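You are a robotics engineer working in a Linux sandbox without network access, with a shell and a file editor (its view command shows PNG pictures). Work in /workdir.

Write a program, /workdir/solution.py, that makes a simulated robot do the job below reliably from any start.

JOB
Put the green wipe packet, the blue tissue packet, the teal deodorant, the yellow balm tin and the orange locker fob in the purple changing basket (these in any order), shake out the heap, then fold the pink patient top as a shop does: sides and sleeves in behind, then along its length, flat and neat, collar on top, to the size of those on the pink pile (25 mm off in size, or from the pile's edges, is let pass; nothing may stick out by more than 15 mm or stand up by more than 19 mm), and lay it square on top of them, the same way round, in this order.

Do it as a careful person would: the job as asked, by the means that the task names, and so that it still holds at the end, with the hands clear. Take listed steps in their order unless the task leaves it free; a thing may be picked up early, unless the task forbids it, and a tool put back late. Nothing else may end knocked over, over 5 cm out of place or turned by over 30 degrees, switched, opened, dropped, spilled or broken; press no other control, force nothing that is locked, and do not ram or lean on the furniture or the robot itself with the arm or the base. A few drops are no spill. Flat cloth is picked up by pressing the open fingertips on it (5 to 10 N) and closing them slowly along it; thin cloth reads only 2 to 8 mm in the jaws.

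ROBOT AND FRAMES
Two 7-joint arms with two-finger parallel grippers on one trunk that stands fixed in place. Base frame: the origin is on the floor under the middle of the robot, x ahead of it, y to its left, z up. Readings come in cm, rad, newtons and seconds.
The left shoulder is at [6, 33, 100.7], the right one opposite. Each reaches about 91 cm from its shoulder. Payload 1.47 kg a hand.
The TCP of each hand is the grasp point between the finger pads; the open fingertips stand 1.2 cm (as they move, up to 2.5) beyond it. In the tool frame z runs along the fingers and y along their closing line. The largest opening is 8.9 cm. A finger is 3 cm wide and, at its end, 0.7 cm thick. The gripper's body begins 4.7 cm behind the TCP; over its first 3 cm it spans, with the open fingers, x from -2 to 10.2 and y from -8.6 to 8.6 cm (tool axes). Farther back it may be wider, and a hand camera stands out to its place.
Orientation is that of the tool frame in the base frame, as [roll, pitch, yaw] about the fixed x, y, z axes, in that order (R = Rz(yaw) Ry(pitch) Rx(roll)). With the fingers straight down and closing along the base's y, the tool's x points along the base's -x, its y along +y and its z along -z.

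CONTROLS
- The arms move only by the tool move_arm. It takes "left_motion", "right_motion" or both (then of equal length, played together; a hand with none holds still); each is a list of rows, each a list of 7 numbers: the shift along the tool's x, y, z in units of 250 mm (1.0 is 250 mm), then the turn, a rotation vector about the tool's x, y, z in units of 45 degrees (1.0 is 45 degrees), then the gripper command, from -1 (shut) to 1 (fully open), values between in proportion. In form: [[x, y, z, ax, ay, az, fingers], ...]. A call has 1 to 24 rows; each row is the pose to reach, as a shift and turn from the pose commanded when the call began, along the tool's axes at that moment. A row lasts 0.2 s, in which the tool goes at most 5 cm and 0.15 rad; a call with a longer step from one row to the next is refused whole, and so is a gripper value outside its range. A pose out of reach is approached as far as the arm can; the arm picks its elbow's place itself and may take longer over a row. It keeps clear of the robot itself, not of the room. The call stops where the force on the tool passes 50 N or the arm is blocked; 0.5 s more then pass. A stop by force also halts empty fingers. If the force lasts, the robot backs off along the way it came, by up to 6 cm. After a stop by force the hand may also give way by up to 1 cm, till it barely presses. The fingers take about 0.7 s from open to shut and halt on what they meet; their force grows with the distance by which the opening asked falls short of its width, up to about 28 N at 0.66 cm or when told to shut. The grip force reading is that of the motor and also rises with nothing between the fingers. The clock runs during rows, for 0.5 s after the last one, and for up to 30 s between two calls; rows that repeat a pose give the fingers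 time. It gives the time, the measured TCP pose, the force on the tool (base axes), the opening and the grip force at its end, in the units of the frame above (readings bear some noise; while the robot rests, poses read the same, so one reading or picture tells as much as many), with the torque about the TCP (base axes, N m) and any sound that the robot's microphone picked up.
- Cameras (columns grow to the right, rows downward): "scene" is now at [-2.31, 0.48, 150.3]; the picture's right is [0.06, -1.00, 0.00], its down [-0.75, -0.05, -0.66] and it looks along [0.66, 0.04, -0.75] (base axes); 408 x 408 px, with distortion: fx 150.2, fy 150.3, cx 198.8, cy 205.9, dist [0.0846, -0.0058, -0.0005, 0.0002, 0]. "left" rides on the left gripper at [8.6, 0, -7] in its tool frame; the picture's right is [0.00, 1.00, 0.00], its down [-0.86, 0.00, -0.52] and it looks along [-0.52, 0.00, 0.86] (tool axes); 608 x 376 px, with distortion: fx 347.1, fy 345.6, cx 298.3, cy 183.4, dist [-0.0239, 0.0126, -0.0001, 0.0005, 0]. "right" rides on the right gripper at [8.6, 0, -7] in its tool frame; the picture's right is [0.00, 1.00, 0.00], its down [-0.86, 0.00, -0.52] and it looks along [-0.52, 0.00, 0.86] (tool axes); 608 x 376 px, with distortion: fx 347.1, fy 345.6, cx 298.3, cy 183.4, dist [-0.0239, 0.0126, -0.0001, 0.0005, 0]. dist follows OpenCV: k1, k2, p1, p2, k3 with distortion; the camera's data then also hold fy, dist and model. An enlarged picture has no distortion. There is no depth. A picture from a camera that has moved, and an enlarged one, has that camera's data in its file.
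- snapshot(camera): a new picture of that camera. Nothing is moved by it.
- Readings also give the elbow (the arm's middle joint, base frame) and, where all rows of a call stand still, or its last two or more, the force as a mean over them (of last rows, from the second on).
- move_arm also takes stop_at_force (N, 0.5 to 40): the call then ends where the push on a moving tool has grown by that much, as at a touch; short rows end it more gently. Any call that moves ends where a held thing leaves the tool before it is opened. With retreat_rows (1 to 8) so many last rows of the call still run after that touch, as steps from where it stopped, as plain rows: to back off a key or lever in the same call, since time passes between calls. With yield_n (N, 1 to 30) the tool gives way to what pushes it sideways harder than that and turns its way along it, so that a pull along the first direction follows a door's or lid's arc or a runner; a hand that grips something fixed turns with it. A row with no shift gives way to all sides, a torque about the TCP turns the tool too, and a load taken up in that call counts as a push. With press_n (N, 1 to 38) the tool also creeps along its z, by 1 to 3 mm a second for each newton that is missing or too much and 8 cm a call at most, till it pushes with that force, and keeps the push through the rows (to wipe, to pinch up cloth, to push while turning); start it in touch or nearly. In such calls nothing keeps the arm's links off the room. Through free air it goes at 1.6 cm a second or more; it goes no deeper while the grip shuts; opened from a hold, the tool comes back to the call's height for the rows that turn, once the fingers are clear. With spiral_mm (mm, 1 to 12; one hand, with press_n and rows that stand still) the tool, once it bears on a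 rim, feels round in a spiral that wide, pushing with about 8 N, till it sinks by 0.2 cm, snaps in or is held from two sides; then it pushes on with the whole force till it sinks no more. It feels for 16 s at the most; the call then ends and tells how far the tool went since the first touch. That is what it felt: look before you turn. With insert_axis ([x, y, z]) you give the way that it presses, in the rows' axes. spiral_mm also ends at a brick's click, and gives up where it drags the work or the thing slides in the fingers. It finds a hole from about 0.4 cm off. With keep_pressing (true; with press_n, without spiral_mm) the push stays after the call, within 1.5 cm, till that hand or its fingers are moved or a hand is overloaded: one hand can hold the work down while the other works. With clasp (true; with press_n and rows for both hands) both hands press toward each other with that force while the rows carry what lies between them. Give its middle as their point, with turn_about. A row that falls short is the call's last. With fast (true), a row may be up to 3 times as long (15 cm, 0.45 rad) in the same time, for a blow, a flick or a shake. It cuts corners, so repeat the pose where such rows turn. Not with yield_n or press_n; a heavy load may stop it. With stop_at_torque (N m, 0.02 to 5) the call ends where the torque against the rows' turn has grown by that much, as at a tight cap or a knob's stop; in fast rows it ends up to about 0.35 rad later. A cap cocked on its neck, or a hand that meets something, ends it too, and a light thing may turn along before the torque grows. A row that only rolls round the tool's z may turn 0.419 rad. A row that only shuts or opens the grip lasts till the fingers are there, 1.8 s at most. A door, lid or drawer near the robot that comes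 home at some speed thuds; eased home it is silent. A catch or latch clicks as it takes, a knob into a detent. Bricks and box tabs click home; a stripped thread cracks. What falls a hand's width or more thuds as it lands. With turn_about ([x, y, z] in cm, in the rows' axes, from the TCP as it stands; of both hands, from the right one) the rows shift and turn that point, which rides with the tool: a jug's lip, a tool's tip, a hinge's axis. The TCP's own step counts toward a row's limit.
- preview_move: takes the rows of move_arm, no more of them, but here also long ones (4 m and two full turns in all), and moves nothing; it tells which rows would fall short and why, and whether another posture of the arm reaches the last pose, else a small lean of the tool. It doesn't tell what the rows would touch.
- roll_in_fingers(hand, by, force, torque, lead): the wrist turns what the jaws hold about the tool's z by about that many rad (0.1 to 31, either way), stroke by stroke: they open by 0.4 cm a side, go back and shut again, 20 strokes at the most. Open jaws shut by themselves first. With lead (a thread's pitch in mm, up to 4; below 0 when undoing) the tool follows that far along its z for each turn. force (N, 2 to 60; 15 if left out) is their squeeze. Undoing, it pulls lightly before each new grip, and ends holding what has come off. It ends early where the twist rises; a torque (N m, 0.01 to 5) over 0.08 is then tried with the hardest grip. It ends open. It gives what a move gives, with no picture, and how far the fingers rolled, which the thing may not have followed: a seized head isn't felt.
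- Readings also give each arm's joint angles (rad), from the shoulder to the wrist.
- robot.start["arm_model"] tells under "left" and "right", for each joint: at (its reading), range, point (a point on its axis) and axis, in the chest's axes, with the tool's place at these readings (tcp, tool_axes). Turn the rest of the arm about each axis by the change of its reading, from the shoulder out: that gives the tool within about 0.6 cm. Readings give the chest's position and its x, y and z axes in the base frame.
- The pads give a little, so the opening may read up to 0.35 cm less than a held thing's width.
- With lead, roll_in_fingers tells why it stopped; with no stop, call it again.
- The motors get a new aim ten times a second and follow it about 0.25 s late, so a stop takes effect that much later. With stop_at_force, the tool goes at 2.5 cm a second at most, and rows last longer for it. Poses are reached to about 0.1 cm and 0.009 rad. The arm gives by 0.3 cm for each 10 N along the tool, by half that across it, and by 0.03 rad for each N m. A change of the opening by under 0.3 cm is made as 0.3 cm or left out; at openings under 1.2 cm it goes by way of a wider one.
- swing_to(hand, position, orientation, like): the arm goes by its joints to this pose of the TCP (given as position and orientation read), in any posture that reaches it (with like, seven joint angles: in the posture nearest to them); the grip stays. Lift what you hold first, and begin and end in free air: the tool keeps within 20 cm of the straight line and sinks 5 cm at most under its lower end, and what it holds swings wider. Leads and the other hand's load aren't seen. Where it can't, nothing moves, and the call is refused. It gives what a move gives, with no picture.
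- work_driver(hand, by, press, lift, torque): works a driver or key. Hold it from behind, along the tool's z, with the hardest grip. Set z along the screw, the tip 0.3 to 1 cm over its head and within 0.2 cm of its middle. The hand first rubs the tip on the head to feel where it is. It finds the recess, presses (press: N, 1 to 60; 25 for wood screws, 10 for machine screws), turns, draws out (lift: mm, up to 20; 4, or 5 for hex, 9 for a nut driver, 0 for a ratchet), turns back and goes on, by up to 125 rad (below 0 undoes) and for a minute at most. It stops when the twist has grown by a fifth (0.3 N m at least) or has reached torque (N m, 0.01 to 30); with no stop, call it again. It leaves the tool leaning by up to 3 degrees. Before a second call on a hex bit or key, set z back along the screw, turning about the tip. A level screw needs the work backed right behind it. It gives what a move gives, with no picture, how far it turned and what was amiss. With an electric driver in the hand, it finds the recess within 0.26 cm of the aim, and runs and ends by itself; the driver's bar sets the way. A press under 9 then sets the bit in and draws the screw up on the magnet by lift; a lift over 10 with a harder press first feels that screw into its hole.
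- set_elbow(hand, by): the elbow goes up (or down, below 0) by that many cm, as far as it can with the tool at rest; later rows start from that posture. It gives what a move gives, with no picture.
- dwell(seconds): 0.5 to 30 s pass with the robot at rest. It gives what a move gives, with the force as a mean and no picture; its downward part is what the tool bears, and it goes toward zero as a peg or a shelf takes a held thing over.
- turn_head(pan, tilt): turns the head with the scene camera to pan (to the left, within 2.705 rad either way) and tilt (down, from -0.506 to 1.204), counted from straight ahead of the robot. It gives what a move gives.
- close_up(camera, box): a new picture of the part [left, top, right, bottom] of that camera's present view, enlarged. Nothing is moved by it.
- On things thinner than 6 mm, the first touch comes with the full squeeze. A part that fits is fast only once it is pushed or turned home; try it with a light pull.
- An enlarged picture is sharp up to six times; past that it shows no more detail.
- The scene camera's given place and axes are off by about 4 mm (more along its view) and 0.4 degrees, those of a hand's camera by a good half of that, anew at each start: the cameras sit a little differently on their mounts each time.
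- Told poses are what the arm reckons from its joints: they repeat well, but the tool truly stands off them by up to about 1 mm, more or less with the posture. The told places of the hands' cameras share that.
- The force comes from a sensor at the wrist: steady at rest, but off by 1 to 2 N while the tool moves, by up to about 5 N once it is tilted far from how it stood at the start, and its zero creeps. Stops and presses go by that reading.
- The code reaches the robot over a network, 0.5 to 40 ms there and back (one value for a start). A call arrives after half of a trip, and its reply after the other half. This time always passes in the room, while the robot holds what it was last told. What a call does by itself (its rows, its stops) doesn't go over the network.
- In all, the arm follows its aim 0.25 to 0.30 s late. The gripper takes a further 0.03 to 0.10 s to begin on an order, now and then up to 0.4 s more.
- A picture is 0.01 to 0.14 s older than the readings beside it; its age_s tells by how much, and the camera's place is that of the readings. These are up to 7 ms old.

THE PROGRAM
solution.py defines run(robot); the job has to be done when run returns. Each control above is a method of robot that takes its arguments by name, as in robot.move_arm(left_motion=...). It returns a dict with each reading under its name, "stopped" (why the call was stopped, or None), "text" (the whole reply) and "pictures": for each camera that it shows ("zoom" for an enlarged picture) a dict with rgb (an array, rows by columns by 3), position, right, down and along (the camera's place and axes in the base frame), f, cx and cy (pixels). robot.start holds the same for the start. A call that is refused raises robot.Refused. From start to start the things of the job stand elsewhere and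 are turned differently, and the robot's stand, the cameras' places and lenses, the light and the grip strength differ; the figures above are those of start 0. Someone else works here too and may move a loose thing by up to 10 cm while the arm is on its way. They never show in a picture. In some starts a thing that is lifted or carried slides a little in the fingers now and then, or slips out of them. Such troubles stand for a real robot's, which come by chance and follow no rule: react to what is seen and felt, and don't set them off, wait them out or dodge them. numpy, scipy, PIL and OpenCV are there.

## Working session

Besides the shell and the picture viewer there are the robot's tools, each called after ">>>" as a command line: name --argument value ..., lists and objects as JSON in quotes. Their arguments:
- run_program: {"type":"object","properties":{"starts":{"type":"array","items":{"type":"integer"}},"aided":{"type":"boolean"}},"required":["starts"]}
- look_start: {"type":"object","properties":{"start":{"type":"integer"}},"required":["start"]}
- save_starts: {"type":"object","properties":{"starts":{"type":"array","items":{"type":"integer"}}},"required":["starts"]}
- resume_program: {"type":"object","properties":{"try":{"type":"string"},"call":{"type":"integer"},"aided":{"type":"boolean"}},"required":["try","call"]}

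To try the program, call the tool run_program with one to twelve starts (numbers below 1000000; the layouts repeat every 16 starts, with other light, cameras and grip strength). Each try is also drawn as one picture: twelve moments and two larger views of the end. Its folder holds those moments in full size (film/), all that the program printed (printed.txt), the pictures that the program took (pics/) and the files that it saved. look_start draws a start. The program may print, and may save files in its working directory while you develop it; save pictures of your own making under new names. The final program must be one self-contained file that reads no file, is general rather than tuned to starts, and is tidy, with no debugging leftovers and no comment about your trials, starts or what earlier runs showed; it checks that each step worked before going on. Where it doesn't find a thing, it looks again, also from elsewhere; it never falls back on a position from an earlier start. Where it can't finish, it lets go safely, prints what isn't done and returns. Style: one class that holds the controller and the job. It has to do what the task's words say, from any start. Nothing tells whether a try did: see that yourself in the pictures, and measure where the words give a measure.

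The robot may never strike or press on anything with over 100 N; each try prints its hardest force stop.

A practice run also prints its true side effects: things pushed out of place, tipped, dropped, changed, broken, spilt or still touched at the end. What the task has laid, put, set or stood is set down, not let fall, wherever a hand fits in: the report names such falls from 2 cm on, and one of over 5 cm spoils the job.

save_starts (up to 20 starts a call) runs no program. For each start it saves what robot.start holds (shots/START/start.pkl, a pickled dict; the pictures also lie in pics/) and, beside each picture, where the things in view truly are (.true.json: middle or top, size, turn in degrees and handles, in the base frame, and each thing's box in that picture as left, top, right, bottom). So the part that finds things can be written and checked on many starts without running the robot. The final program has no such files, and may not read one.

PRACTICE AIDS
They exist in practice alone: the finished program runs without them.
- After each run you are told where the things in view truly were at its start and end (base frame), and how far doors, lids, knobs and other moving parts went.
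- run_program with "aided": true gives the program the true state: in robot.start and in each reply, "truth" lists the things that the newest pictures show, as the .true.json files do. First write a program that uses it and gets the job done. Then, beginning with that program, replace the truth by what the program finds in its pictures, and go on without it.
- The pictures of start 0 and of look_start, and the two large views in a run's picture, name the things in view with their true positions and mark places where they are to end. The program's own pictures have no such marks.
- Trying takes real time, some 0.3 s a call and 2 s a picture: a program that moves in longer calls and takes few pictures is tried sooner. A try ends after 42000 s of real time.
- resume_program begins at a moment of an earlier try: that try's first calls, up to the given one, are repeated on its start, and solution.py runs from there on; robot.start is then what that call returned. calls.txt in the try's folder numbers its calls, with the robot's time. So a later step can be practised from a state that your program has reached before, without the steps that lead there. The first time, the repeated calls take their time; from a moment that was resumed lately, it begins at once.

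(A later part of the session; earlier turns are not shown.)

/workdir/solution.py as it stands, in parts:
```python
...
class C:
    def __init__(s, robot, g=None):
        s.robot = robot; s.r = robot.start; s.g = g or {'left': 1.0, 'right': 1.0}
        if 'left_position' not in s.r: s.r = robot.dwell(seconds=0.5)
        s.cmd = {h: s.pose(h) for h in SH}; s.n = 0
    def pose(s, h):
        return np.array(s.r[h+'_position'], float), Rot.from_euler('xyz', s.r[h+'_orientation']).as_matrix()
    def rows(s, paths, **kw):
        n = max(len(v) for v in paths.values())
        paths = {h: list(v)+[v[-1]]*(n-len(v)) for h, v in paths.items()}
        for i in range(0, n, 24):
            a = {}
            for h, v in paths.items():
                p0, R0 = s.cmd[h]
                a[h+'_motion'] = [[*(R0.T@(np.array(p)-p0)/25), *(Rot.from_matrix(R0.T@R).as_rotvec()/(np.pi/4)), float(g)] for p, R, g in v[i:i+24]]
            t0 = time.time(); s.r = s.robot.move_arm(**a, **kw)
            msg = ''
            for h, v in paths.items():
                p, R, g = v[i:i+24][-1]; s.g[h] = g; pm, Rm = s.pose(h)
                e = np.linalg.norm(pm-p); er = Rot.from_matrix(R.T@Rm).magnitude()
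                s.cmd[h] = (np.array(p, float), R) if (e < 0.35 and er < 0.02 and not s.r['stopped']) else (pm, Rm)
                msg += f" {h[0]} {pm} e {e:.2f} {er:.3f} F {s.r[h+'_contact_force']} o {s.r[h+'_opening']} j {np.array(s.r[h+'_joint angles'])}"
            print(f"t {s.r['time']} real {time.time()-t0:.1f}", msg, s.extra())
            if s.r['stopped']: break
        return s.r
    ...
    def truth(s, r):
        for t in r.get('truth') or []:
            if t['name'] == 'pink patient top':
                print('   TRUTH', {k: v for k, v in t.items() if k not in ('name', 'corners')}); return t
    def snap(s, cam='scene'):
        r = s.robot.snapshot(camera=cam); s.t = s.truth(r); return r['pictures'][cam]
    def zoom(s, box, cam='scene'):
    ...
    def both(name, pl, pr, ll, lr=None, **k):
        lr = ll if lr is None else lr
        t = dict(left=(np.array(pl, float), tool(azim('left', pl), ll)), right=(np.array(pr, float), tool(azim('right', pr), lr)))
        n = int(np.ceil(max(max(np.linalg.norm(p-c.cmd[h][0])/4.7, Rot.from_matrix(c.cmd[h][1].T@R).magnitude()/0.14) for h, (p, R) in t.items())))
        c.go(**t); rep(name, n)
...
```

```bash
cd /workdir && cat > dev/base.py <<'E'
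import cv2
import numpy as np
from scipy.optimize import least_squares
from scipy.spatial.transform import Rotation

TABLE = 74.0
UP = np.array([0.0, 0.0, 1.0])
SHOULDER = {"left": np.array([6.0, 33.0, 100.7]), "right": np.array([6.0, -33.0, 100.7])}
OTHER = {"left": "right", "right": "left"}
PARK = {"left": (42, 58, 108), "right": (42, -52, 108)}
ELBOW_UP = [0, -0.3, 0, 2.2, 0, 0.8, 0]
WIDE = 8.9


class Base:
    def __init__(self, robot):
        self.robot = robot
        self.reply = robot.start if "left_position" in robot.start else robot.dwell(seconds=0.5)
        self.aim = {hand: self.pose(hand) for hand in SHOULDER}
        self.jaws = {hand: WIDE if self.opening(hand) > 1.5 else 0.0 for hand in SHOULDER}
        self.pile = None

    # ---- moving

    def pose(self, hand):
        turn = Rotation.from_euler("xyz", self.reply[hand + "_orientation"]).as_matrix()
        return np.array(self.reply[hand + "_position"], float), turn

    def opening(self, hand):
        return self.reply[hand + "_opening"]

    def force(self, hand):
        return np.array(self.reply[hand + "_contact_force"], float)

    @staticmethod
    def tool(heading, lean, spin=0.0):
        """Fingers down, leaning toward the heading, then rolled about themselves (degrees)."""
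        return Rotation.from_euler("ZYZ", [heading, 180 - lean, 180 + spin], degrees=True).as_matrix()

    @staticmethod
    def bearing(hand, point):
        x, y = np.asarray(point[:2]) - SHOULDER[hand][:2]
        return np.degrees(np.arctan2(y, x))

    def outward(self, hand, point, least=0.0, spin=0.0, limit=62.0, heading=None):
        """The tool leaning away from its shoulder just enough to reach the point."""
        heading = self.bearing(hand, point) if heading is None else heading
        leans = np.arange(least, 111)
        spans = [np.linalg.norm(point - self.tool(heading, lean) @ [7.6, 0, 24.7] - SHOULDER[hand]) for lean in leans]
        return self.tool(heading, leans[np.argmin(np.maximum(spans, limit))], spin)

    def play(self, paths, **options):
        """Plays rows of (position, orientation, opening) for one hand or both."""
        count = max(map(len, paths.values()))
        paths = {hand: rows + rows[-1:] * (count - len(rows)) for hand, rows in paths.items()}
        for first in range(0, count, 24):
            motions = {}
            for hand, rows in paths.items():
                origin, axes = self.aim[hand]
                motions[hand + "_motion"] = [
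                    [*axes.T @ (point - origin) / 25, *Rotation.from_matrix(axes.T @ turn).as_rotvec() / (np.pi / 4),
                     float(np.clip(2 * jaws / WIDE - 1, -1, 1))] for point, turn, jaws in rows[first:first + 24]]
            self.reply = self.robot.move_arm(**motions, **options)
            for hand, rows in paths.items():
                point, turn, self.jaws[hand] = rows[first:first + 24][-1]
                got = self.pose(hand)
                there = np.linalg.norm(got[0] - point) < 0.35 and Rotation.from_matrix(turn.T @ got[1]).magnitude() < 0.02
                self.aim[hand] = (point, turn) if there and not self.reply["stopped"] else got
            if self.reply["stopped"]:
                return False
        return True

    def go(self, *legs, step=4.8, rest=0, **options):
        """Moves through legs, each {hand: (position, orientation or None, opening if it changes)}."""
        hands = {hand for leg in legs for hand in leg}
        paths = {hand: [(*self.aim[hand], self.jaws[hand])] for hand in hands}
        for leg in legs:
            moves = {}
            for hand in hands:
                start, axes, jaws = paths[hand][-1]
                point, turn, jaws = (*leg.get(hand, (start, None)), jaws)[:3]
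                swing = np.zeros(3) if turn is None else Rotation.from_matrix(axes.T @ turn).as_rotvec()
                moves[hand] = start, np.array(point, float) - start, axes, swing, jaws
            need = max(max(np.linalg.norm(m[1]), np.linalg.norm(m[3]) * 33) for m in moves.values())
            count = max(1, int(np.ceil(need / step)))
            for hand, (start, shift, axes, swing, jaws) in moves.items():
                paths[hand] += [(start + shift * part, axes @ Rotation.from_rotvec(swing * part).as_matrix(), jaws)
                                for part in np.arange(1, count + 1) / count]
        if step > 4.9:
            options["fast"] = True
        return self.play({hand: rows[1:] + rows[-1:] * rest for hand, rows in paths.items()}, **options)

    def at(self, hand, point, *jaws, **style):
        point = np.array(point, float)
        return {hand: (point, self.outward(hand, point, **style), *jaws)}

    def parked(self, hand):
        return self.at(hand, PARK[hand], WIDE, least=20)

    def grip(self, **openings):
        return self.play({hand: [(*self.aim[hand], jaws)] for hand, jaws in openings.items()})

    def get_ready(self):
        for hand in SHOULDER:
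            point, turn, _ = self.parked(hand)[hand]
            angles = Rotation.from_matrix(turn).as_euler("xyz")
            self.reply = self.robot.swing_to(hand=hand, position=point.tolist(), orientation=angles.tolist(), like=ELBOW_UP)
            self.aim[hand] = self.pose(hand)
        self.reply = self.robot.turn_head(pan=0.15, tilt=0.6)
        self.first_look()

    # ---- seeing

    @staticmethod
    def project(picture, points):
        offset = np.asarray(points, float) - picture["position"]
        depth = np.maximum(offset @ picture["along"], 1e-3)
        x, y = offset @ picture["right"] / depth, offset @ picture["down"] / depth
        k1, k2, p1, p2, k3 = picture["dist"]
        r2 = np.minimum(x * x + y * y, 5)
        scale = 1 + k1 * r2 + k2 * r2 ** 2 + k3 * r2 ** 3
        x, y = x * scale + 2 * p1 * x * y + p2 * (r2 + 2 * x * x), y * scale + p1 * (r2 + 2 * y * y) + 2 * p2 * x * y
        return np.stack([picture["f"] * x + picture["cx"], picture["fy"] * y + picture["cy"]], -1)

    @staticmethod
    def shadow(picture, points, height):
        """Where the lines of sight through the points meet the given height."""
        offset = np.asarray(points, float) - picture["position"]
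        return (picture["position"] + offset * (height - picture["position"][2]) / np.minimum(offset[..., 2:], -1e-3))[..., :2]

    @staticmethod
    def develop(picture):
        picture = {"fy": picture["f"], **picture}
        picture["dist"] = np.zeros(5) if picture.get("dist") is None else picture["dist"]
        picture = {key: np.array(value, float) if isinstance(value, (list, tuple)) else value for key, value in picture.items()}
        level = np.log(cv2.GaussianBlur(picture["rgb"].astype(np.float32), (0, 0), 0.8) + 4)
        picture["tint"] = np.dstack([level[..., 0] - level[..., 1], level[..., 2] - level[..., 1], level[..., 1]])
        return picture

    def sample(self, picture, points):
        """Redness, blueness and brightness at the points, each counted from the table's own."""
        pixels = self.project(picture, points).astype(np.float32)
        tint = cv2.remap(picture["tint"], pixels, None, cv2.INTER_LINEAR, borderValue=(np.nan,) * 3)
        return tint - self.table_tint[picture["camera"]]

    @staticmethod
    def level_grid(xs, ys, height, pitch):
        x, y = np.meshgrid(np.arange(*xs, pitch), np.arange(*ys, pitch), indexing="ij")
        return np.dstack([x, y, np.full_like(x, height)])

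    def snapshot(self, camera):
        picture = dict(self.develop(self.robot.snapshot(camera=camera)["pictures"][camera]), camera=camera)
        if camera not in self.table_tint:
            self.table_tint[camera] = 0
            tint = self.sample(picture, self.level_grid((50, 125), (-40, 65), TABLE, 1.0)).reshape(-1, 3)
            self.table_tint[camera] = np.median(tint[(tint[:, 0] < -0.08) & (abs(tint[:, 1]) < 0.2) & (tint[:, 2] > 4.5)], 0)
        return picture

    def first_look(self):
        self.table_tint = {}
        self.scene = self.snapshot("scene")

    def zoom(self, points):
        """An enlarged picture from the head that takes in the points."""
        pixels = self.project(self.scene, np.reshape(points, (-1, 3)))
        size = self.scene["rgb"].shape[0]
        half = min(np.ptp(pixels, axis=0).max() / 2 + 2, size / 2)
        middle = np.clip((pixels.min(0) + pixels.max(0)) / 2, half, size - half)
        box = [int(value) for value in (*middle - half, *middle + half)]
        return dict(self.develop(self.robot.close_up(camera="scene", box=box)["pictures"]["zoom"]), camera="scene")

    @staticmethod
    def pink(tint):
        return (tint[..., 0] > 0.33) & (tint[..., 1] > -0.05) & (tint[..., 1] < 0.42) & (tint[..., 2] > -1.9)

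    @staticmethod
    def patches(mask, least=1):
        """The connected parts of a mask, the largest first."""
        count, labels, stats, _ = cv2.connectedComponentsWithStats(mask.astype(np.uint8))
        order = 1 + np.argsort(-stats[1:, cv2.CC_STAT_AREA])
        return [labels == label for label in order[:12] if stats[label, cv2.CC_STAT_AREA] >= least]

    @staticmethod
    def turned(angle):
        return np.array([[np.cos(angle), -np.sin(angle)], [np.sin(angle), np.cos(angle)]])

    def fit_block(self, picture, outline, footprint, heights):
        """The place and turn of an upright block whose outline, cast on the table, is given."""
        angles = np.arange(24) * np.pi / 12
        ways = np.array([np.cos(angles), np.sin(angles)])
        seen = (outline @ ways).max(0)

        def misfit(pose):
            rim = footprint @ self.turned(pose[2]).T + pose[:2]
            solid = np.vstack([np.c_[rim, np.full(len(rim), height)] for height in heights])
            return (self.shadow(picture, solid, TABLE) @ ways).max(0) - seen

        fits = [least_squares(misfit, [*outline.mean(0), angle], loss="soft_l1", f_scale=0.2) for angle in (-0.6, 0.05, 0.6, 1.5)]
        best = min(fits, key=lambda fit: fit.cost)
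        return best.x[:2], (best.x[2] + np.pi / 2) % np.pi - np.pi / 2, np.abs(best.fun).mean()

    @staticmethod
    def rectangle(length, width):
        return np.array([[1, 1], [1, -1], [-1, -1], [-1, 1]]) * [length / 2, width / 2]

    def survey(self):
        grid = self.level_grid((45, 112), (-58, 80), TABLE, 0.25)
        picture = self.zoom(grid[::20, ::20])
        tint = self.sample(picture, grid)
        fits = [self.fit_block(picture, grid[patch][:, :2], self.rectangle(37.2, 28.6), (74.6, 78.3)) for patch in self.patches(self.pink(tint), 3000)]
        self.pile = min(fits, key=lambda fit: fit[2])
        purple = (tint[..., 0] > 0.25) & (tint[..., 1] > 0.48)
        self.basket = self.fit_block(picture, grid[self.patches(purple)[0]][:, :2], self.rectangle(15, 20), (74, 79))

    def on_pile(self, spots, margin=0.0):
        local = (spots - self.pile[0]) @ self.turned(self.pile[1])
        return (abs(local[..., 0]) < 18.6 + margin) & (abs(local[..., 1]) < 14.3 + margin)

    def cloth(self, picture, grid):
        """Where the picture shows pink at the grid's points, leaving out the pile."""
        mask = self.pink(self.sample(picture, grid))
        for height in (TABLE, 78.3):
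            mask &= ~self.on_pile(self.shadow(picture, grid, height), 1.8)
        return cv2.morphologyEx(mask.astype(np.uint8), cv2.MORPH_OPEN, np.ones((2, 2), np.uint8)) > 0
E
cat > dev/dbg.py <<'E'

import time
_log = open('log.txt', 'w')
def print(*a):
    _log.write(' '.join(map(str, a))+'\n'); _log.flush()
np.set_printoptions(precision=1, suppress=True, linewidth=250)
class Spy:
    def __init__(s, robot):
        s._r = robot; s.start = robot.start; s.Refused = robot.Refused; s.n = 0; s.truth = {}; s.t0 = time.time(); s.t = 0
    def __getattr__(s, name):
        f = getattr(s._r, name)
        def call(**kw):
            r = f(**kw); s.n += 1; msg = ''
            for t in r.get('truth') or []:
                if t['name'] != 'folded pink top' or t['centre'][2] > 76.5: s.truth[t['name']] = t
                if t['name'] == 'pink patient top': msg += ' TRUTH '+str({k: v for k, v in t.items() if k in ('own_corners', 'neck', 'top_z', 'lies_open', 'corners')})
            if 'time' in r:
                rows = max(len(kw.get(h+'_motion', [])) for h in ('left', 'right'))
                msg += f" t {r['time']} late {r['time']-s.t-rows*0.2-0.5:.1f}"; s.t = r['time']
                for h in ('left', 'right'):
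                    if h+'_motion' in kw or kw.get('hand') == h:
                        msg += f" | {h[0]} {np.array(r[h+'_position'])} F {np.array(r[h+'_contact_force'])} o {r[h+'_opening']} j {np.array(r[h+'_joint angles'])}"
                msg += ' '+' '.join(l for l in r['text'].split('\n') if not l.startswith(('time', 'left_', 'right_', 'chest', 'head', 'left joints', 'right joints')))[:260]
            print(f'#{s.n} {time.time()-s.t0:.0f}s {name}{msg}')
            return r
        return call
E
cat > dev/cloth1.py <<'E'

class Cloth(Base):
    def holds(self, hand):
        return self.opening(hand) > 0.12

    def pinch(self, spots, turns, width=6.0):
        """Presses the open fingertips on the cloth at the spots and closes them along it."""
        above, down = {}, {}
        for hand, spot in spots.items():
            turn = turns[hand]
            point = spot - 2.3 * turn[:, 2] + UP * (1.5 * abs(turn[2, 0]) + 0.9)
            above[hand], down[hand] = (point + 9 * UP, turn, width), (point, turn)
        self.go(above, down)
        closing = [width] * 3 + list(np.arange(width - 0.75, 0, -0.75)) + [0.0] * 3
        self.play({hand: [(*self.aim[hand], jaws) for jaws in closing] for hand in spots},
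                  press_n=7, insert_axis=(-turn[2]).tolist())

    def pinch_tip(self, hand, way, near=None):
        """Pinches the part of the cloth that lies farthest along the way."""
        grid = self.level_grid((50, 96), (-22, 56), TABLE + 0.5, 0.25)
        mask = self.cloth(self.zoom(grid[::20, ::20]), grid)
        spots = grid[self.patches(mask, 200)[0]]
        reach = spots[:, :2] @ way
        tip = spots[reach > reach.max() - 0.6].mean(0)
        spot = spots[np.linalg.norm(spots - tip, axis=1) < 4.0].mean(0)
        spot[2] = TABLE
        print('tip', tip, 'spot', spot)
        self.pinch({hand: spot}, {hand: self.outward(hand, spot + 3 * UP, least=10, limit=61)})

    def hanging(self):
        """The outline of the hanging cloth in the upright plane through the hands."""
        points = np.array([self.aim[hand][0] for hand in SHOULDER if self.jaws[hand] == 0])
        z, y = np.meshgrid(np.arange(TABLE - 4, points[:, 2].max() + 3, 0.5),
                           np.arange(points[:, 1].min() - 22, points[:, 1].max() + 22, 0.5), indexing="ij")
        grid = np.dstack([np.full_like(y, points[:, 0].mean()), y, z])
        mask = self.cloth(self.zoom(grid[::10, ::10]), grid)
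        spots = grid[self.patches(mask, 200)[0]]
        low = spots[spots[:, 2] < spots[:, 2].min() + 0.6].mean(0)
        print('hanging low', low, 'area', len(spots) / 4, 'depth', points[:, 2].mean() - low[2])
        return low, len(spots) / 4

    def shake(self, hands, rest=8):
        lifts = [-7, 0, -7, 0, -7, 0] + [0] * rest
        self.play({hand: [(self.aim[hand][0] + lift * UP, self.aim[hand][1], 0.0) for lift in lifts] for hand in hands}, fast=True)

    def hang(self, hand):
        """Lifts the cloth by one hand, the other letting go, and gives its length."""
        other, side = OTHER[hand], 1 if hand == "left" else -1
        y = 12 if hand == "right" else self.middle - 6
        if self.jaws[other] == 0:
            self.go({**self.at(hand, (68, y + 6 * side, 122), least=30), **self.at(other, (72, y - 26 * side, 118), least=30)})
            self.grip(**{other: WIDE})
        else:
            self.go(self.at(hand, (68, y, 110), least=30))
        self.go({**self.at(hand, (63, y, 149)), **self.parked(other)})
        self.shake([hand])
        return 149 - self.hanging()[0][2]

    def hand_over(self, hand, length):
        """Trails the lowest tip on the table and pinches it with the other hand."""
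        y = self.aim[hand][0][1]
        way = np.array([0.8, 0.6]) if hand == "left" else np.array([0.7, -0.7])
        start = np.array([68 if hand == "right" else 67, y, TABLE + length + 1])
        self.go(self.at(hand, start, limit=63), self.at(hand, start + [*21 * way, -17], limit=63), step=3.5)
        self.pinch_tip(OTHER[hand], -way)

    def apart(self, span, x, z, least=30, y=None):
        y = self.middle - 4 if y is None else y
        return {**self.at("left", (x, y + span / 2, z), least=least), **self.at("right", (x, y - span / 2, z), least=least)}

    def span(self):
        return np.linalg.norm(self.aim["left"][0] - self.aim["right"][0])

    def stretch(self, most):
        slack = self.force("right")[1] - self.force("left")[1]
        while self.span() < most:
            self.go({hand: (self.aim[hand][0] + [0, 1.2 * side, 0], None) for hand, side in (("left", 1), ("right", -1))})
            pull = (self.force("right")[1] - self.force("left")[1] - slack) / 2
            if pull > 1.3:
                break
        print('span', self.span(), 'pull', pull)
        return self.span()

    def diagonal(self, length):
        self.go(self.apart(40, 72, 122), self.apart(length - 9, 68, 128))
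        span = self.stretch(length + 8)
        self.shake(SHOULDER, rest=6)
        low, area = self.hanging()
        z = 128 - (low[2] - TABLE - 1)
        last = self.apart(span - 1, 88, z - 17)
        self.go(self.apart(span - 1, 68, z), last, {**self.apart(span - 10, 87, z - 20), **self.at("left", (88, last["left"][0][1] - 15, 84))}, step=3.5)
        self.grip(left=WIDE)
        self.go({"left": (self.aim["left"][0] + [-6, 3, 12], None)}, self.at("left", (52, 50, 100), least=10))
        self.pinch_tip("left", np.array([-1.0, 0.0]))
        self.go(self.apart(40, 72, 112), self.apart(44, 62, 142))
        span = self.stretch(72)
        self.shake(SHOULDER, rest=6)
        self.hanging()
        return span

    def fling(self, span, path, drop=0):
        y = self.middle - 4
        rows = {hand: [(*self.at(hand, (x, y + side * span / 2, z - (drop * np.clip((z - 88) / 30, 0, 1) if side < 0 else 0)), least=np.interp(z, (88, 120), (40, 70)))[hand], 0.0) for x, z in path]
                for hand, side in (("left", 1), ("right", -1))}
        self.go({hand: rows[hand][0] for hand in rows}, rest=3)
        self.play({hand: rows[hand][1:] for hand in rows}, fast=True)

    def table_view(self):
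        return self.zoom([[40, -35, 74], [40, 55, 74], [125, 55, 74], [125, -35, 74]])
E
cat > dev/x1.py <<'E'

def run(robot):
    robot = Spy(robot); c = Cloth(robot)
    v = int(robot.start['pictures']['scene']['f']*10) % 3
    c.get_ready(); c.survey(); T = robot.truth
    print('variant', v, 'pile', c.pile, T.get('folded pink top'), 'basket', c.basket, T.get('purple changing basket'))
    c.middle = (c.pile[0][1]+14.3+c.basket[0][1]-11)/2
    b = np.array(T['purple changing basket']['centre'][:2]); ba = np.radians(T['purple changing basket']['yaw']+90)
    for name, w, slot, up in (('teal deodorant', 3.0, (-4.0, 5.8), 5.0), ('green wipe packet', 4.2, (2.9, -4.4), 2.6), ('blue tissue packet', 4.5, (2.9, 4.4), 2.6), ('yellow balm tin', 3.6, (-4.0, -5.4), 2.7), ('orange locker fob', 3.0, (-4.0, -0.2), 2.75)):
        t = T[name]; p = np.r_[t['centre'][:2], 74.4+up]; R = c.tool((t['yaw']+45) % 90-45, 0)
        c.go({'left': (p*[1, 1, 0]+[0, 0, 89], R, WIDE)}); c.snapshot('left')
        t = T[name]; p = np.r_[t['centre'][:2], 74.4+up]
        c.go({'left': (p+4*UP, R, w+1.6)}); c.go({'left': (p, R)}, stop_at_force=8); c.grip(left=w-0.45)
        q = np.r_[b+c.turned(ba)@slot, p[2]]; Q = c.tool(np.degrees(ba), 0)
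        c.go({'left': (p+10*UP, R)}, {'left': (q+10*UP, Q)}, {'left': (q+1.5*UP, Q)}); c.go({'left': (q-0.3*UP, Q)}, stop_at_force=3); c.grip(left=w+0.9)
        c.go({'left': (q+11*UP, Q)})
    c.grip(left=WIDE); c.snapshot('left'); c.go(c.parked('left'))
    c.pinch_tip('left', np.array([-0.8, 0.6]))
    hand = 'left'; tip = False
    for i in range(4):
        L = c.hang(hand); print('## length', hand, L)
        c.hand_over(hand, L); hand = OTHER[hand]
        if tip and L > 62: break
        tip = True
    span = c.diagonal(L)
    paths = [[(62, 142), (74, 143), (62, 142), (53, 141), (52, 141), (53, 143), (65, 138), (76, 132), (75, 143), (80, 134), (83, 121), (81, 108), (72, 98), (63, 87)],
             [(62, 142), (52, 142), (46, 142), (50, 142), (63, 141), (76, 138), (82, 130), (85, 120), (86, 108), (80, 98), (71, 91), (62, 86)]]
    c.fling(span-1, paths[v % 2], 10 if v == 2 else 0)
    c.table_view()
    c.go(c.apart(span-2, 50, 82, least=20), step=3)
    c.table_view()
    c.snapshot('left'); c.snapshot('right')
E
cat > dev/mk.sh <<'E'
#!/bin/sh
cd /workdir/dev; cat "$@" > /workdir/solution.py; python3 -m py_compile /workdir/solution.py
E
sh dev/mk.sh base.py dbg.py cloth1.py x1.py; python3 -c "
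import sys; sys.path.insert(0,'dev')
import base, numpy as np
from scipy.spatial.transform import Rotation as Rot
D=np.radians
t=lambda az,lean,spin:(Rot.from_euler('z',D(az))*Rot.from_euler('y',-D(lean))).as_matrix()@np.diag([1.0,-1,-1])@Rot.from_euler('z',D(spin)).as_matrix()
print(np.abs(t(20,35,50)-base.Base.tool(20,35,50)).max())
b=base.Base.__new__(base.Base)
for h,p in (('right',(63,12,149)),('right',(68,12,143)),('right',(83,-3,126)),('left',(63,12,149)),('left',(84,25,126)),('left',(88,50,100)),('right',(88,-12,103)),('right',(68,8,77)),('right',(80,-5,134)),('right',(86,-5,108))):
    R=b.outward(h,np.array(p,float)); print(h,p,np.degrees(np.arccos(-R[2,2])).round(),np.linalg.norm(p-R@[7.6,0,24.7]-base.SHOULDER[h]).round(1))
"
```

```text
4.440892098500626e-16
right (63, 12, 149) 96.0 62.0
right (68, 12, 143) 95.0 61.9
right (83, -3, 126) 74.0 62.0
left (63, 12, 149) 67.0 61.8
left (84, 25, 126) 59.0 61.9
left (88, 50, 100) 45.0 62.0
right (88, -12, 103) 51.0 61.8
right (68, 8, 77) 12.0 61.8
right (80, -5, 134) 77.0 61.9
right (86, -5, 108) 56.0 61.8
```

>>> run_program --starts '[100,101,102,103,104,105,106,107,108,109,110,111]' --aided true

```text
start 100: the program ran to its end; ended at 196 s after 97 calls; force stops 0; side effects: patient top is still touched; picture: runs/012_start100/film.png
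truly, at the start (base frame, cm): green wipe packet middle [60.1, 36.7, 75.4], turned -9.0 degrees; cubicle basket top [66.9, 54.1, 74.4], turned -93.0 degrees; blue tissue packet middle [58.9, 29.3, 75.5], turned -9.0 degrees; teal deodorant middle [57.8, 22.4, 77.5], turned -99.0 degrees; yellow balm tin middle [56.8, 16.1, 75.5], turned -99.0 degrees; orange locker fob middle [55.9, 9.8, 75.2], turned -99.0 degrees; pink patient top middle [81.8, 14.8, 78.4], its own corners (two of the hem, then the upper outer ends) [[91.2, 15.6, 74.4], [80.8, 12.9, 74.2], [89.9, 27.3, 75.2], [88.7, 8.8, 74.1]], the middle of its top edge [70.9, 17.9, 74.5], 12% lying open; toiletries tray middle [58.0, 23.4, 74.4], turned -99.0 degrees; purple changing basket middle [66.9, 54.1, 76.5], turned -93.0 degrees
truly, at the end (base frame, cm): green wipe packet middle [69.6, 49.6, 75.4], turned -3.0 degrees; teal deodorant middle [63.2, 60.2, 77.5], turned -93.0 degrees; pink patient top middle [79.6, 13.0, 75.4], its own corners (two of the hem, then the upper outer ends) [[49.5, -8.7, 77.6], [50.8, 32.1, 80.2], [98.2, 37.5, 74.2], [95.8, -10.7, 74.1]], the middle of its top edge [109.6, 10.1, 74.2], 73% lying open; toiletries tray middle [58.0, 23.4, 74.4], turned -99.0 degrees; purple changing basket middle [66.9, 54.1, 76.5], turned -93.0 degrees; folded pink top middle [72.2, -25.4, 77.3], turned -85.0 degrees; folded pink top middle [72.9, -25.8, 75.4], turned -87.0 degrees; linen tray middle [73.1, -25.7, 74.4], turned -86.0 degrees

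start 101: the program ran to its end; ended at 200 s after 112 calls; force stops 1, the hardest at 67 N; side effects: patient top is still touched; picture: runs/012_start101/film.png
truly, at the start (base frame, cm): green wipe packet middle [55.2, 32.8, 75.4], turned 1.0 degrees; blue tissue packet middle [55.3, 25.3, 75.5], turned 1.0 degrees; teal deodorant middle [55.5, 18.3, 77.5], turned -89.0 degrees; yellow balm tin middle [55.6, 11.9, 75.5], turned -89.0 degrees; orange locker fob middle [55.7, 5.5, 75.2], turned -89.0 degrees; pink patient top middle [80.2, 14.3, 78.4], its own corners (two of the hem, then the upper outer ends) [[70.8, 13.4, 74.4], [81.2, 16.1, 74.2], [72.1, 1.7, 75.2], [73.3, 20.2, 74.1]], the middle of its top edge [91.1, 11.1, 74.5], 12% lying open; toiletries tray middle [55.4, 19.3, 74.4], turned -89.0 degrees; folded pink top middle [75.0, -28.3, 77.3], turned -93.0 degrees; folded pink top middle [75.6, -28.8, 75.4], turned -96.0 degrees
truly, at the end (base frame, cm): blue tissue packet middle [73.5, 54.5, 75.5], turned -10.0 degrees; teal deodorant middle [67.0, 57.2, 77.5], turned -100.0 degrees; pink patient top middle [82.6, 43.3, 77.2], its own corners (two of the hem, then the upper outer ends) [[77.3, 38.7, 77.3], [54.3, 43.2, 77.3], [90.5, 32.4, 74.4], [95.5, 56.8, 74.1]], the middle of its top edge [107.6, 36.5, 74.2], 32% lying open; purple changing basket middle [69.9, 50.6, 76.5], turned -100.0 degrees; folded pink top middle [75.0, -28.3, 77.3], turned -93.0 degrees; folded pink top middle [75.6, -28.8, 75.4], turned -96.0 degrees; toiletries tray middle [55.4, 19.3, 74.4], turned -89.0 degrees; linen tray middle [75.8, -28.7, 74.4], turned -95.0 degrees
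truly, parts that move: disinfectant spray trigger turns from 0 (shut) to 22 (open) degrees: -0 at the start, -0 to -0 on the way, -0 at the end

start 102: the program ran to its end; ended at 192 s after 95 calls; force stops 0; side effects: patient top is still touched; picture: runs/012_start102/film.png
truly, at the start (base frame, cm): green wipe packet middle [59.4, 33.0, 75.4], turned -9.0 degrees; cubicle basket top [60.1, 53.4, 74.4], turned -90.0 degrees; blue tissue packet middle [58.3, 25.6, 75.5], turned -9.0 degrees; teal deodorant middle [57.2, 18.7, 77.5], turned -99.0 degrees; yellow balm tin middle [56.2, 12.4, 75.5], turned -99.0 degrees; orange locker fob middle [55.2, 6.0, 75.2], turned -99.0 degrees; pink patient top middle [80.2, 14.3, 78.4], its own corners (two of the hem, then the upper outer ends) [[70.8, 13.4, 74.4], [81.2, 16.1, 74.2], [72.1, 1.7, 75.2], [73.3, 20.2, 74.1]], the middle of its top edge [91.1, 11.1, 74.5], 12% lying open; toiletries tray middle [57.3, 19.7, 74.4], turned -99.0 degrees
truly, at the end (base frame, cm): blue tissue packet middle [63.0, 57.9, 75.5], turned 0.0 degrees; pink patient top middle [78.7, 11.8, 75.5], its own corners (two of the hem, then the upper outer ends) [[50.4, 30.6, 78.1], [49.4, -12.0, 79.6], [98.4, -6.2, 76.0], [97.4, 33.1, 74.1]], the middle of its top edge [107.5, 12.2, 74.2], 72% lying open; toiletries tray middle [57.3, 19.7, 74.4], turned -99.0 degrees; purple changing basket middle [60.1, 53.4, 76.5], turned -90.0 degrees; folded pink top middle [71.6, -29.7, 77.3], turned -84.0 degrees; folded pink top middle [72.3, -30.2, 75.4], turned -86.0 degrees; linen tray middle [72.5, -30.0, 74.4], turned -85.0 degrees

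start 103: the program ran to its end; ended at 192 s after 98 calls; force stops 0; side effects: patient top is still touched; picture: runs/012_start103/film.png
truly, at the start (base frame, cm): green wipe packet middle [59.3, 32.5, 75.4], turned -7.0 degrees; blue tissue packet middle [58.4, 25.0, 75.5], turned -7.0 degrees; teal deodorant middle [57.5, 18.1, 77.5], turned -97.0 degrees; yellow balm tin middle [56.7, 11.8, 75.5], turned -97.0 degrees; orange locker fob middle [55.9, 5.4, 75.2], turned -97.0 degrees; pink patient top middle [81.8, 9.8, 78.4], its own corners (two of the hem, then the upper outer ends) [[91.2, 10.6, 74.4], [80.8, 7.9, 74.2], [89.9, 22.3, 75.2], [88.7, 3.8, 74.1]], the middle of its top edge [70.9, 12.9, 74.5], 12% lying open; toiletries tray middle [57.6, 19.1, 74.4], turned -97.0 degrees
truly, at the end (base frame, cm): green wipe packet middle [70.4, 47.5, 75.4], turned -4.0 degrees; teal deodorant middle [64.4, 58.1, 77.5], turned -94.0 degrees; pink patient top middle [69.9, 13.8, 76.2], its own corners (two of the hem, then the upper outer ends) [[50.9, -13.4, 79.6], [81.9, -8.4, 74.2], [72.9, 17.3, 74.1], [52.1, 31.6, 78.6]], the middle of its top edge [78.0, 39.6, 74.2], 57% lying open; toiletries tray middle [57.6, 19.1, 74.4], turned -97.0 degrees; purple changing basket middle [67.9, 52.1, 76.5], turned -94.0 degrees; folded pink top middle [74.4, -29.7, 77.3], turned -92.0 degrees; folded pink top middle [75.0, -30.3, 75.4], turned -95.0 degrees; linen tray middle [75.2, -30.2, 74.4], turned -94.0 degrees
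truly, parts that move: disinfectant spray trigger turns from 0 (shut) to 22 (open) degrees: -0 at the start, -0 to -0 on the way, -0 at the end

start 104: the program ran to its end; ended at 212 s after 107 calls; force stops 0; side effects: patient top is still touched; picture: runs/012_start104/film.png
truly, at the start (base frame, cm): green wipe packet middle [57.2, 31.8, 75.4], turned -2.0 degrees; cubicle basket top [59.0, 48.3, 74.4], turned -91.0 degrees; blue tissue packet middle [56.9, 24.3, 75.5], turned -2.0 degrees; teal deodorant middle [56.6, 17.3, 77.5], turned -92.0 degrees; yellow balm tin middle [56.3, 10.9, 75.5], turned -92.0 degrees; orange locker fob middle [56.1, 4.5, 75.2], turned -92.0 degrees; pink patient top middle [80.2, 14.3, 78.4], its own corners (two of the hem, then the upper outer ends) [[70.8, 13.4, 74.4], [81.2, 16.1, 74.2], [72.1, 1.7, 75.2], [73.3, 20.2, 74.1]], the middle of its top edge [91.1, 11.1, 74.5], 12% lying open; toiletries tray middle [56.7, 18.3, 74.4], turned -92.0 degrees; purple changing basket middle [59.0, 48.3, 76.5], turned -91.0 degrees
truly, at the end (base frame, cm): green wipe packet middle [61.8, 43.8, 75.4], turned -1.0 degrees; yellow balm tin middle [54.9, 42.9, 75.5], turned -91.0 degrees; orange locker fob middle [55.2, 48.1, 75.2], turned -91.0 degrees; pink patient top middle [68.4, 7.4, 75.7], its own corners (two of the hem, then the upper outer ends) [[74.7, -5.1, 76.2], [49.4, -18.0, 77.6], [49.6, 31.3, 79.1], [68.9, 4.4, 74.1]], the middle of its top edge [81.5, 34.0, 74.2], 53% lying open; toiletries tray middle [56.7, 18.3, 74.4], turned -92.0 degrees; purple changing basket middle [59.0, 48.3, 76.5], turned -91.0 degrees; folded pink top middle [72.1, -30.8, 77.3], turned -90.0 degrees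; folded pink top middle [72.7, -31.4, 75.4], turned -92.0 degrees; linen tray middle [72.9, -31.2, 74.4], turned -91.0 degrees

start 105: the program ran to its end; ended at 190 s after 97 calls; force stops 0; side effects: patient top is still touched; picture: runs/012_start105/film.png
truly, at the start (base frame, cm): green wipe packet middle [56.3, 33.7, 75.4], turned -4.0 degrees; cubicle basket top [64.9, 53.2, 74.4], turned -61.0 degrees; blue tissue packet middle [55.9, 26.2, 75.5], turned -4.0 degrees; teal deodorant middle [55.4, 19.2, 77.5], turned -94.0 degrees; yellow balm tin middle [55.0, 12.8, 75.5], turned -94.0 degrees; orange locker fob middle [54.6, 6.4, 75.2], turned -94.0 degrees; pink patient top middle [80.2, 14.3, 78.4], its own corners (two of the hem, then the upper outer ends) [[70.8, 13.4, 74.4], [81.2, 16.1, 74.2], [72.1, 1.7, 75.2], [73.3, 20.2, 74.1]], the middle of its top edge [91.1, 11.1, 74.5], 12% lying open; purple changing basket middle [64.9, 53.2, 76.5], turned -61.0 degrees; toiletries tray middle [55.5, 20.2, 74.4], turned -94.0 degrees; folded pink top middle [72.4, -30.4, 77.3], turned -92.0 degrees; folded pink top middle [73.0, -30.9, 75.4], turned -95.0 degrees; linen tray middle [73.2, -30.8, 74.4], turned -93.0 degrees
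truly, at the end (base frame, cm): blue tissue packet middle [65.2, 58.5, 75.5], turned 29.0 degrees; pink patient top middle [64.0, 18.1, 77.1], its own corners (two of the hem, then the upper outer ends) [[48.8, 31.3, 79.1], [48.0, -11.4, 75.9], [62.5, 23.0, 74.6], [90.7, 23.3, 74.8]], the middle of its top edge [63.7, 37.1, 74.4], 34% lying open; toiletries tray middle [55.5, 20.2, 74.4], turned -94.0 degrees; purple changing basket middle [64.9, 53.2, 76.5], turned -61.0 degrees; folded pink top middle [72.4, -30.4, 77.3], turned -92.0 degrees; folded pink top middle [73.0, -30.9, 75.4], turned -95.0 degrees; linen tray middle [73.2, -30.8, 74.4], turned -93.0 degrees

start 106: the program ran to its end; ended at 222 s after 105 calls; force stops 0; side effects: patient top is still touched; blue tissue packet was let fall 4 cm into its place; picture: runs/012_start106/film.png
truly, at the start (base frame, cm): green wipe packet middle [58.5, 44.1, 75.4], turned 0.0 degrees; cubicle basket top [68.2, 61.7, 74.4], turned -99.0 degrees; blue tissue packet middle [58.5, 36.6, 75.5], turned 0.0 degrees; teal deodorant middle [58.5, 29.6, 77.5], turned -90.0 degrees; yellow balm tin middle [58.5, 23.2, 75.5], turned -90.0 degrees; orange locker fob middle [58.5, 16.8, 75.2], turned -90.0 degrees; pink patient top middle [80.2, 24.3, 78.4], its own corners (two of the hem, then the upper outer ends) [[70.8, 23.4, 74.4], [81.2, 26.1, 74.2], [72.1, 11.7, 75.2], [73.3, 30.2, 74.1]], the middle of its top edge [91.1, 21.1, 74.5], 12% lying open; toiletries tray middle [58.5, 30.6, 74.4], turned -90.0 degrees
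truly, at the end (base frame, cm): green wipe packet middle [70.4, 57.1, 75.4], turned -8.0 degrees; teal deodorant middle [65.1, 68.2, 77.5], turned -99.0 degrees; pink patient top middle [70.0, 24.3, 75.8], its own corners (two of the hem, then the upper outer ends) [[91.6, -3.1, 76.3], [48.6, -3.5, 80.0], [50.1, 41.1, 79.0], [69.0, 33.7, 74.4]], the middle of its top edge [77.6, 47.3, 74.2], 58% lying open; toiletries tray middle [58.5, 30.6, 74.4], turned -90.0 degrees; purple changing basket middle [68.2, 61.7, 76.5], turned -99.0 degrees; folded pink top middle [74.2, -21.5, 77.3], turned -88.0 degrees; folded pink top middle [74.8, -22.1, 75.4], turned -90.0 degrees; linen tray middle [75.0, -21.9, 74.4], turned -89.0 degrees

start 107: the program ran to its end; ended at 241 s after 115 calls; force stops 0; side effects: patient top is still touched; picture: runs/012_start107/film.png
truly, at the start (base frame, cm): green wipe packet middle [54.7, 37.1, 75.4], turned 0.0 degrees; cubicle basket top [60.2, 58.8, 74.4], turned -96.0 degrees; blue tissue packet middle [54.7, 29.6, 75.5], turned 0.0 degrees; teal deodorant middle [54.8, 22.6, 77.5], turned -90.0 degrees; yellow balm tin middle [54.8, 16.2, 75.5], turned -90.0 degrees; orange locker fob middle [54.8, 9.8, 75.2], turned -90.0 degrees; pink patient top middle [80.2, 19.3, 78.4], its own corners (two of the hem, then the upper outer ends) [[70.8, 18.4, 74.4], [81.2, 21.1, 74.2], [72.1, 6.7, 75.2], [73.3, 25.2, 74.1]], the middle of its top edge [91.1, 16.1, 74.5], 12% lying open; toiletries tray middle [54.8, 23.6, 74.4], turned -90.0 degrees; folded pink top middle [74.9, -23.5, 77.3], turned -78.0 degrees; folded pink top middle [75.6, -23.9, 75.4], turned -81.0 degrees
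truly, at the end (base frame, cm): green wipe packet middle [62.7, 54.1, 75.4], turned -6.0 degrees; blue tissue packet middle [63.7, 62.9, 75.5], turned -6.0 degrees; yellow balm tin middle [55.8, 53.9, 75.5], turned -90.0 degrees; pink patient top middle [73.2, 18.2, 75.5], its own corners (two of the hem, then the upper outer ends) [[88.7, 10.3, 75.8], [50.5, -2.0, 79.7], [52.1, 37.8, 78.6], [108.4, 25.4, 75.0]], the middle of its top edge [78.4, 44.7, 74.2], 70% lying open; toiletries tray middle [54.8, 23.6, 74.4], turned -90.0 degrees; purple changing basket middle [60.2, 58.8, 76.5], turned -96.0 degrees; folded pink top middle [74.9, -23.5, 77.3], turned -78.0 degrees; folded pink top middle [75.6, -23.9, 75.4], turned -81.0 degrees; linen tray middle [75.8, -23.8, 74.4], turned -79.0 degrees

start 108: the program ran to its end; ended at 209 s after 112 calls; force stops 1, the hardest at 63 N; side effects: patient top is still touched; picture: runs/012_start108/film.png
truly, at the start (base frame, cm): green wipe packet middle [57.3, 32.1, 75.4], turned 0.0 degrees; cubicle basket top [65.9, 52.0, 74.4], turned -114.0 degrees; blue tissue packet middle [57.3, 24.6, 75.5], turned 0.0 degrees; teal deodorant middle [57.2, 17.6, 77.5], turned -90.0 degrees; yellow balm tin middle [57.2, 11.2, 75.5], turned -90.0 degrees; orange locker fob middle [57.2, 4.8, 75.2], turned -90.0 degrees; pink patient top middle [80.2, 14.3, 78.4], its own corners (two of the hem, then the upper outer ends) [[70.8, 13.4, 74.4], [81.2, 16.1, 74.2], [72.1, 1.7, 75.2], [73.3, 20.2, 74.1]], the middle of its top edge [91.1, 11.1, 74.5], 12% lying open; toiletries tray middle [57.2, 18.6, 74.4], turned -90.0 degrees
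truly, at the end (base frame, cm): blue tissue packet middle [70.3, 54.8, 75.5], turned -24.0 degrees; pink patient top middle [82.8, 45.8, 77.2], its own corners (two of the hem, then the upper outer ends) [[57.1, 48.7, 79.1], [88.5, 31.8, 75.9], [74.5, 52.6, 74.4], [97.3, 54.4, 74.1]], the middle of its top edge [97.0, 49.6, 74.2], 28% lying open; purple changing basket middle [65.9, 52.0, 76.5], turned -114.0 degrees; folded pink top middle [73.9, -28.8, 77.3], turned -100.0 degrees; folded pink top middle [74.4, -29.5, 75.4], turned -102.0 degrees; linen tray middle [74.6, -29.4, 74.4], turned -101.0 degrees; toiletries tray middle [57.2, 18.6, 74.4], turned -90.0 degrees

start 109: the program ran to its end; ended at 185 s after 98 calls; force stops 0; side effects: patient top is still touched; picture: runs/012_start109/film.png
truly, at the start (base frame, cm): green wipe packet middle [58.2, 31.4, 75.4], turned -6.0 degrees; cubicle basket top [62.3, 52.8, 74.4], turned -101.0 degrees; blue tissue packet middle [57.4, 24.0, 75.5], turned -6.0 degrees; teal deodorant middle [56.6, 17.0, 77.5], turned -96.0 degrees; yellow balm tin middle [55.9, 10.6, 75.5], turned -96.0 degrees; orange locker fob middle [55.3, 4.3, 75.2], turned -96.0 degrees; pink patient top middle [80.2, 14.3, 78.4], its own corners (two of the hem, then the upper outer ends) [[70.8, 13.4, 74.4], [81.2, 16.1, 74.2], [72.1, 1.7, 75.2], [73.3, 20.2, 74.1]], the middle of its top edge [91.1, 11.1, 74.5], 12% lying open; toiletries tray middle [56.7, 18.0, 74.4], turned -96.0 degrees; folded pink top middle [74.4, -29.1, 77.3], turned -84.0 degrees
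truly, at the end (base frame, cm): blue tissue packet middle [66.0, 56.5, 75.5], turned -11.0 degrees; pink patient top middle [63.3, 19.6, 76.8], its own corners (two of the hem, then the upper outer ends) [[48.5, 30.6, 79.0], [49.5, -12.1, 78.9], [61.7, 22.4, 75.9], [76.8, 27.1, 74.3]], the middle of its top edge [64.8, 33.3, 74.2], 32% lying open; toiletries tray middle [56.7, 18.0, 74.4], turned -96.0 degrees; purple changing basket middle [62.3, 52.8, 76.5], turned -101.0 degrees; folded pink top middle [74.4, -29.1, 77.3], turned -84.0 degrees; folded pink top middle [75.1, -29.6, 75.4], turned -86.0 degrees; linen tray middle [75.3, -29.4, 74.4], turned -85.0 degrees

start 110: the program ran to its end; ended at 183 s after 96 calls; force stops 0; side effects: patient top is still touched; picture: runs/012_start110/film.png
truly, at the start (base frame, cm): green wipe packet middle [57.9, 41.5, 75.4], turned -3.0 degrees; cubicle basket top [63.6, 62.0, 74.4], turned -95.0 degrees; blue tissue packet middle [57.5, 34.1, 75.5], turned -3.0 degrees; teal deodorant middle [57.1, 27.1, 77.5], turned -93.0 degrees; yellow balm tin middle [56.8, 20.7, 75.5], turned -93.0 degrees; orange locker fob middle [56.4, 14.3, 75.2], turned -93.0 degrees; pink patient top middle [81.8, 19.8, 78.4], its own corners (two of the hem, then the upper outer ends) [[91.2, 20.6, 74.4], [80.8, 17.9, 74.2], [89.9, 32.3, 75.2], [88.7, 13.8, 74.1]], the middle of its top edge [70.9, 22.9, 74.5], 12% lying open; toiletries tray middle [57.2, 28.1, 74.4], turned -93.0 degrees; folded pink top middle [74.4, -18.3, 77.3], turned -81.0 degrees
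truly, at the end (base frame, cm): yellow balm tin middle [59.4, 56.9, 75.5], turned -95.0 degrees; pink patient top middle [72.2, 23.9, 75.9], its own corners (two of the hem, then the upper outer ends) [[50.3, 1.9, 78.3], [52.5, 41.0, 79.7], [90.6, 41.8, 75.1], [72.1, 0.1, 74.6]], the middle of its top edge [63.8, 24.2, 74.4], 45% lying open; toiletries tray middle [57.2, 28.1, 74.4], turned -93.0 degrees; purple changing basket middle [63.6, 62.0, 76.5], turned -95.0 degrees; folded pink top middle [74.4, -18.3, 77.3], turned -81.0 degrees; folded pink top middle [75.1, -18.7, 75.4], turned -83.0 degrees; linen tray middle [75.3, -18.6, 74.4], turned -82.0 degrees

start 111: the program ran to its end; ended at 196 s after 101 calls; force stops 0; side effects: patient top is still touched; picture: runs/012_start111/film.png
truly, at the start (base frame, cm): green wipe packet middle [56.2, 37.9, 75.4], turned -1.0 degrees; cubicle basket top [64.9, 58.5, 74.4], turned -81.0 degrees; blue tissue packet middle [56.1, 30.4, 75.5], turned -1.0 degrees; teal deodorant middle [56.0, 23.4, 77.5], turned -91.0 degrees; yellow balm tin middle [55.9, 17.0, 75.5], turned -91.0 degrees; orange locker fob middle [55.8, 10.6, 75.2], turned -91.0 degrees; pink patient top middle [81.8, 14.8, 78.4], its own corners (two of the hem, then the upper outer ends) [[91.2, 15.6, 74.4], [80.8, 12.9, 74.2], [89.9, 27.3, 75.2], [88.7, 8.8, 74.1]], the middle of its top edge [70.9, 17.9, 74.5], 12% lying open; toiletries tray middle [56.0, 24.4, 74.4], turned -91.0 degrees
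truly, at the end (base frame, cm): green wipe packet middle [68.4, 54.6, 75.4], turned 9.0 degrees; pink patient top middle [76.0, 19.2, 75.7], its own corners (two of the hem, then the upper outer ends) [[49.7, -9.5, 79.6], [89.8, -11.2, 74.6], [112.3, 29.6, 74.1], [48.9, 39.9, 79.3]], the middle of its top edge [80.7, 45.7, 74.3], 78% lying open; toiletries tray middle [56.0, 24.4, 74.4], turned -91.0 degrees; purple changing basket middle [64.9, 58.5, 76.5], turned -81.0 degrees; folded pink top middle [72.9, -23.4, 77.3], turned -85.0 degrees; folded pink top middle [73.6, -23.9, 75.4], turned -88.0 degrees; linen tray middle [73.8, -23.7, 74.4], turned -87.0 degrees
truly, parts that move: disinfectant spray trigger turns from 0 (shut) to 22 (open) degrees: -0 at the start, -0 to -0 on the way, -0 at the end
```

```bash
cd /workdir && for s in 100 101 102 103 104 105 106 107 108 109 110 111; do echo "== $s $(head -c 0 /dev/null; grep -o 'variant .' runs/012_start$s/log.txt) $(tail -1 runs/012_start$s/log.txt | cut -c1-12)"; grep -E "^##|^span|^hanging" runs/012_start$s/log.txt | sed 's/hanging low//' | cut -c1-70 | awk '{printf "%s; ", $0} END {print ""}' | sed -E 's/([0-9]\.[0-9])[0-9]+/\1/g'; done; ls runs/012_start111/pics/*.png | wc -l
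```

```text
== 100 variant 0 #97 2309s sn
 [63.   9.1 81.8] area 671.2 depth 67.2; ## length left 67.2;  [63.  21.4 83.8] area 630.7 depth 65.2; ## length right 65.2; span 65.7 pull 1.5;  [67.9  1.6 98.8] area 1168.2 depth 28.9; span 45.0 pull 3.5;  [62.  12.2 83.9] area 2105.0 depth 57.9; 
== 101 variant 2 #112 1880s s
 [ 63.    7.5 108.3] area 499.0 depth 40.7; ## length left 40.7;  [63.   8.8 70.2] area 576.7 depth 78.7; ## length right 78.7; span 88.9 pull 0.0;  [68.  20.7 70.2] area 603.5 depth 57.7; span 72.7 pull 0.3;  [62.1 55.4 70.2] area 1092.0 depth 71.5; 
== 102 variant 2 #95 2339s sn
 [ 63.    2.2 109.3] area 451.2 depth 39.6; ## length left 39.6;  [63.  13.6 77.3] area 748.5 depth 71.6; ## length right 71.6; span 67.4 pull 2.5;  [68.2 -6.  92.3] area 1702.0 depth 35.3; span 44.4 pull 3.4;  [62.1  0.7 85.4] area 2214.7 depth 56.4; 
== 103 variant 1 #98 2215s sn
 [63.  -0.3 77.2] area 756.5 depth 71.7; ## length left 71.7;  [63.  13.9 76.9] area 703.0 depth 72.1; ## length right 72.1; span 72.9 pull 1.5;  [67.9 -4.3 89.9] area 1798.0 depth 37.7; span 48.4 pull 2.8;  [62.2 12.8 85.8] area 1880.0 depth 55.9; 
== 104 variant 1 #107 2798s s
 [ 63.    1.4 110.3] area 508.5 depth 38.7; ## length left 38.7;  [63.  19.1 95.3] area 431.5 depth 53.7; ## length right 53.7;  [63.  -1.2 84.3] area 645.5 depth 64.6; ## length left 64.6; span 62.7 pull 2.1;  [68.  -1.3 83.8] area 1985.0 depth 43.8; span 51.1 pull 1.4;  [62.1  3.1 89.8] area 1962.5 depth 51.9; 
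== 105 variant 2 #97 2456s sn
 [ 63.    6.4 111.3] area 526.0 depth 37.6; ## length left 37.6;  [63.  21.1 79.3] area 600.0 depth 69.7; ## length right 69.7; span 70.4 pull 1.4;  [68.2  4.  96.9] area 1618.7 depth 30.7; span 44.8 pull 3.7;  [ 62.   21.7 102.3] area 1070.7 depth 39.5; 
== 106 variant 1 #105 2626s s
 [ 63.   11.8 111.3] area 546.0 depth 37.7; ## length left 37.7;  [63.  22.9 88.8] area 512.7 depth 60.2; ## length right 60.2;  [63.  13.4 72.8] area 1068.7 depth 76.1; ## length left 76.1; span 74.1 pull 1.8;  [68.1  8.6 85.8] area 2031.0 depth 41.8; span 46.6 pull 1.5;  [62.2 33.4 82.3] area 2204.0 depth 59.4; 
== 107 variant 0 #115 3109s s
 [ 63.    8.1 108.3] area 512.7 depth 40.6; ## length left 40.6;  [63.  15.1 95.3] area 554.2 depth 53.7; ## length right 53.7;  [63.  15.3 87.3] area 635.5 depth 61.7; ## length left 61.7;  [62.7 26.2 80.8] area 709.2 depth 68.5; ## length right 68.2; span 68.2 pull 1.8;  [68.1  5.1 89.9] area 1754.5 depth 37.7; span 44.7 pull 3.6;  [61.8 23.1 87.8] area 1776.5 depth 53.9; 
== 108 variant 2 #112 2506s s
 [ 63.    4.4 110.8] area 473.7 depth 38.1; ## length left 38.1;  [63.   4.3 71.3] area 608.5 depth 77.7; ## length right 77.7; span 87.5 pull -0.0;  [68.1 43.9 70.2] area 1159.2 depth 57.4; span 72.8 pull 0.0;  [62.  45.2 82.8] area 578.2 depth 59.1; 
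== 109 variant 2 #98 2429s sn
 [ 63.    5.2 113.3] area 439.0 depth 35.7; ## length left 35.7;  [63.  23.  84.8] area 660.5 depth 64.2; ## length right 64.2; span 67.3 pull 2.1;  [68.   2.8 96.8] area 1566.7 depth 30.8; span 43.8 pull 4.3;  [ 62.1  25.5 101.8] area 1016.5 depth 40.0; 
== 110 variant 1 #96 1849s sn
 [63.  13.4 75.8] area 946.5 depth 73.1; ## length left 73.1;  [63.  15.4 79.9] area 708.2 depth 69.1; ## length right 69.1; span 67.3 pull 1.8;  [68.   9.9 96.8] area 1606.2 depth 30.9; span 43.7 pull 4.4;  [61.8 31.7 78.8] area 2256.2 depth 62.7; 
== 111 variant 2 #101 2161s s
 [63.   5.9 81.8] area 668.5 depth 67.2; ## length left 67.2;  [63.  13.9 84.8] area 617.7 depth 64.2; ## length right 64.2; span 69.5 pull 2.2;  [67.9 19.2 98.3] area 1684.2 depth 29.2; span 51.4 pull 2.6;  [62.1 20.5 82.3] area 2334.7 depth 59.3; 
23
```

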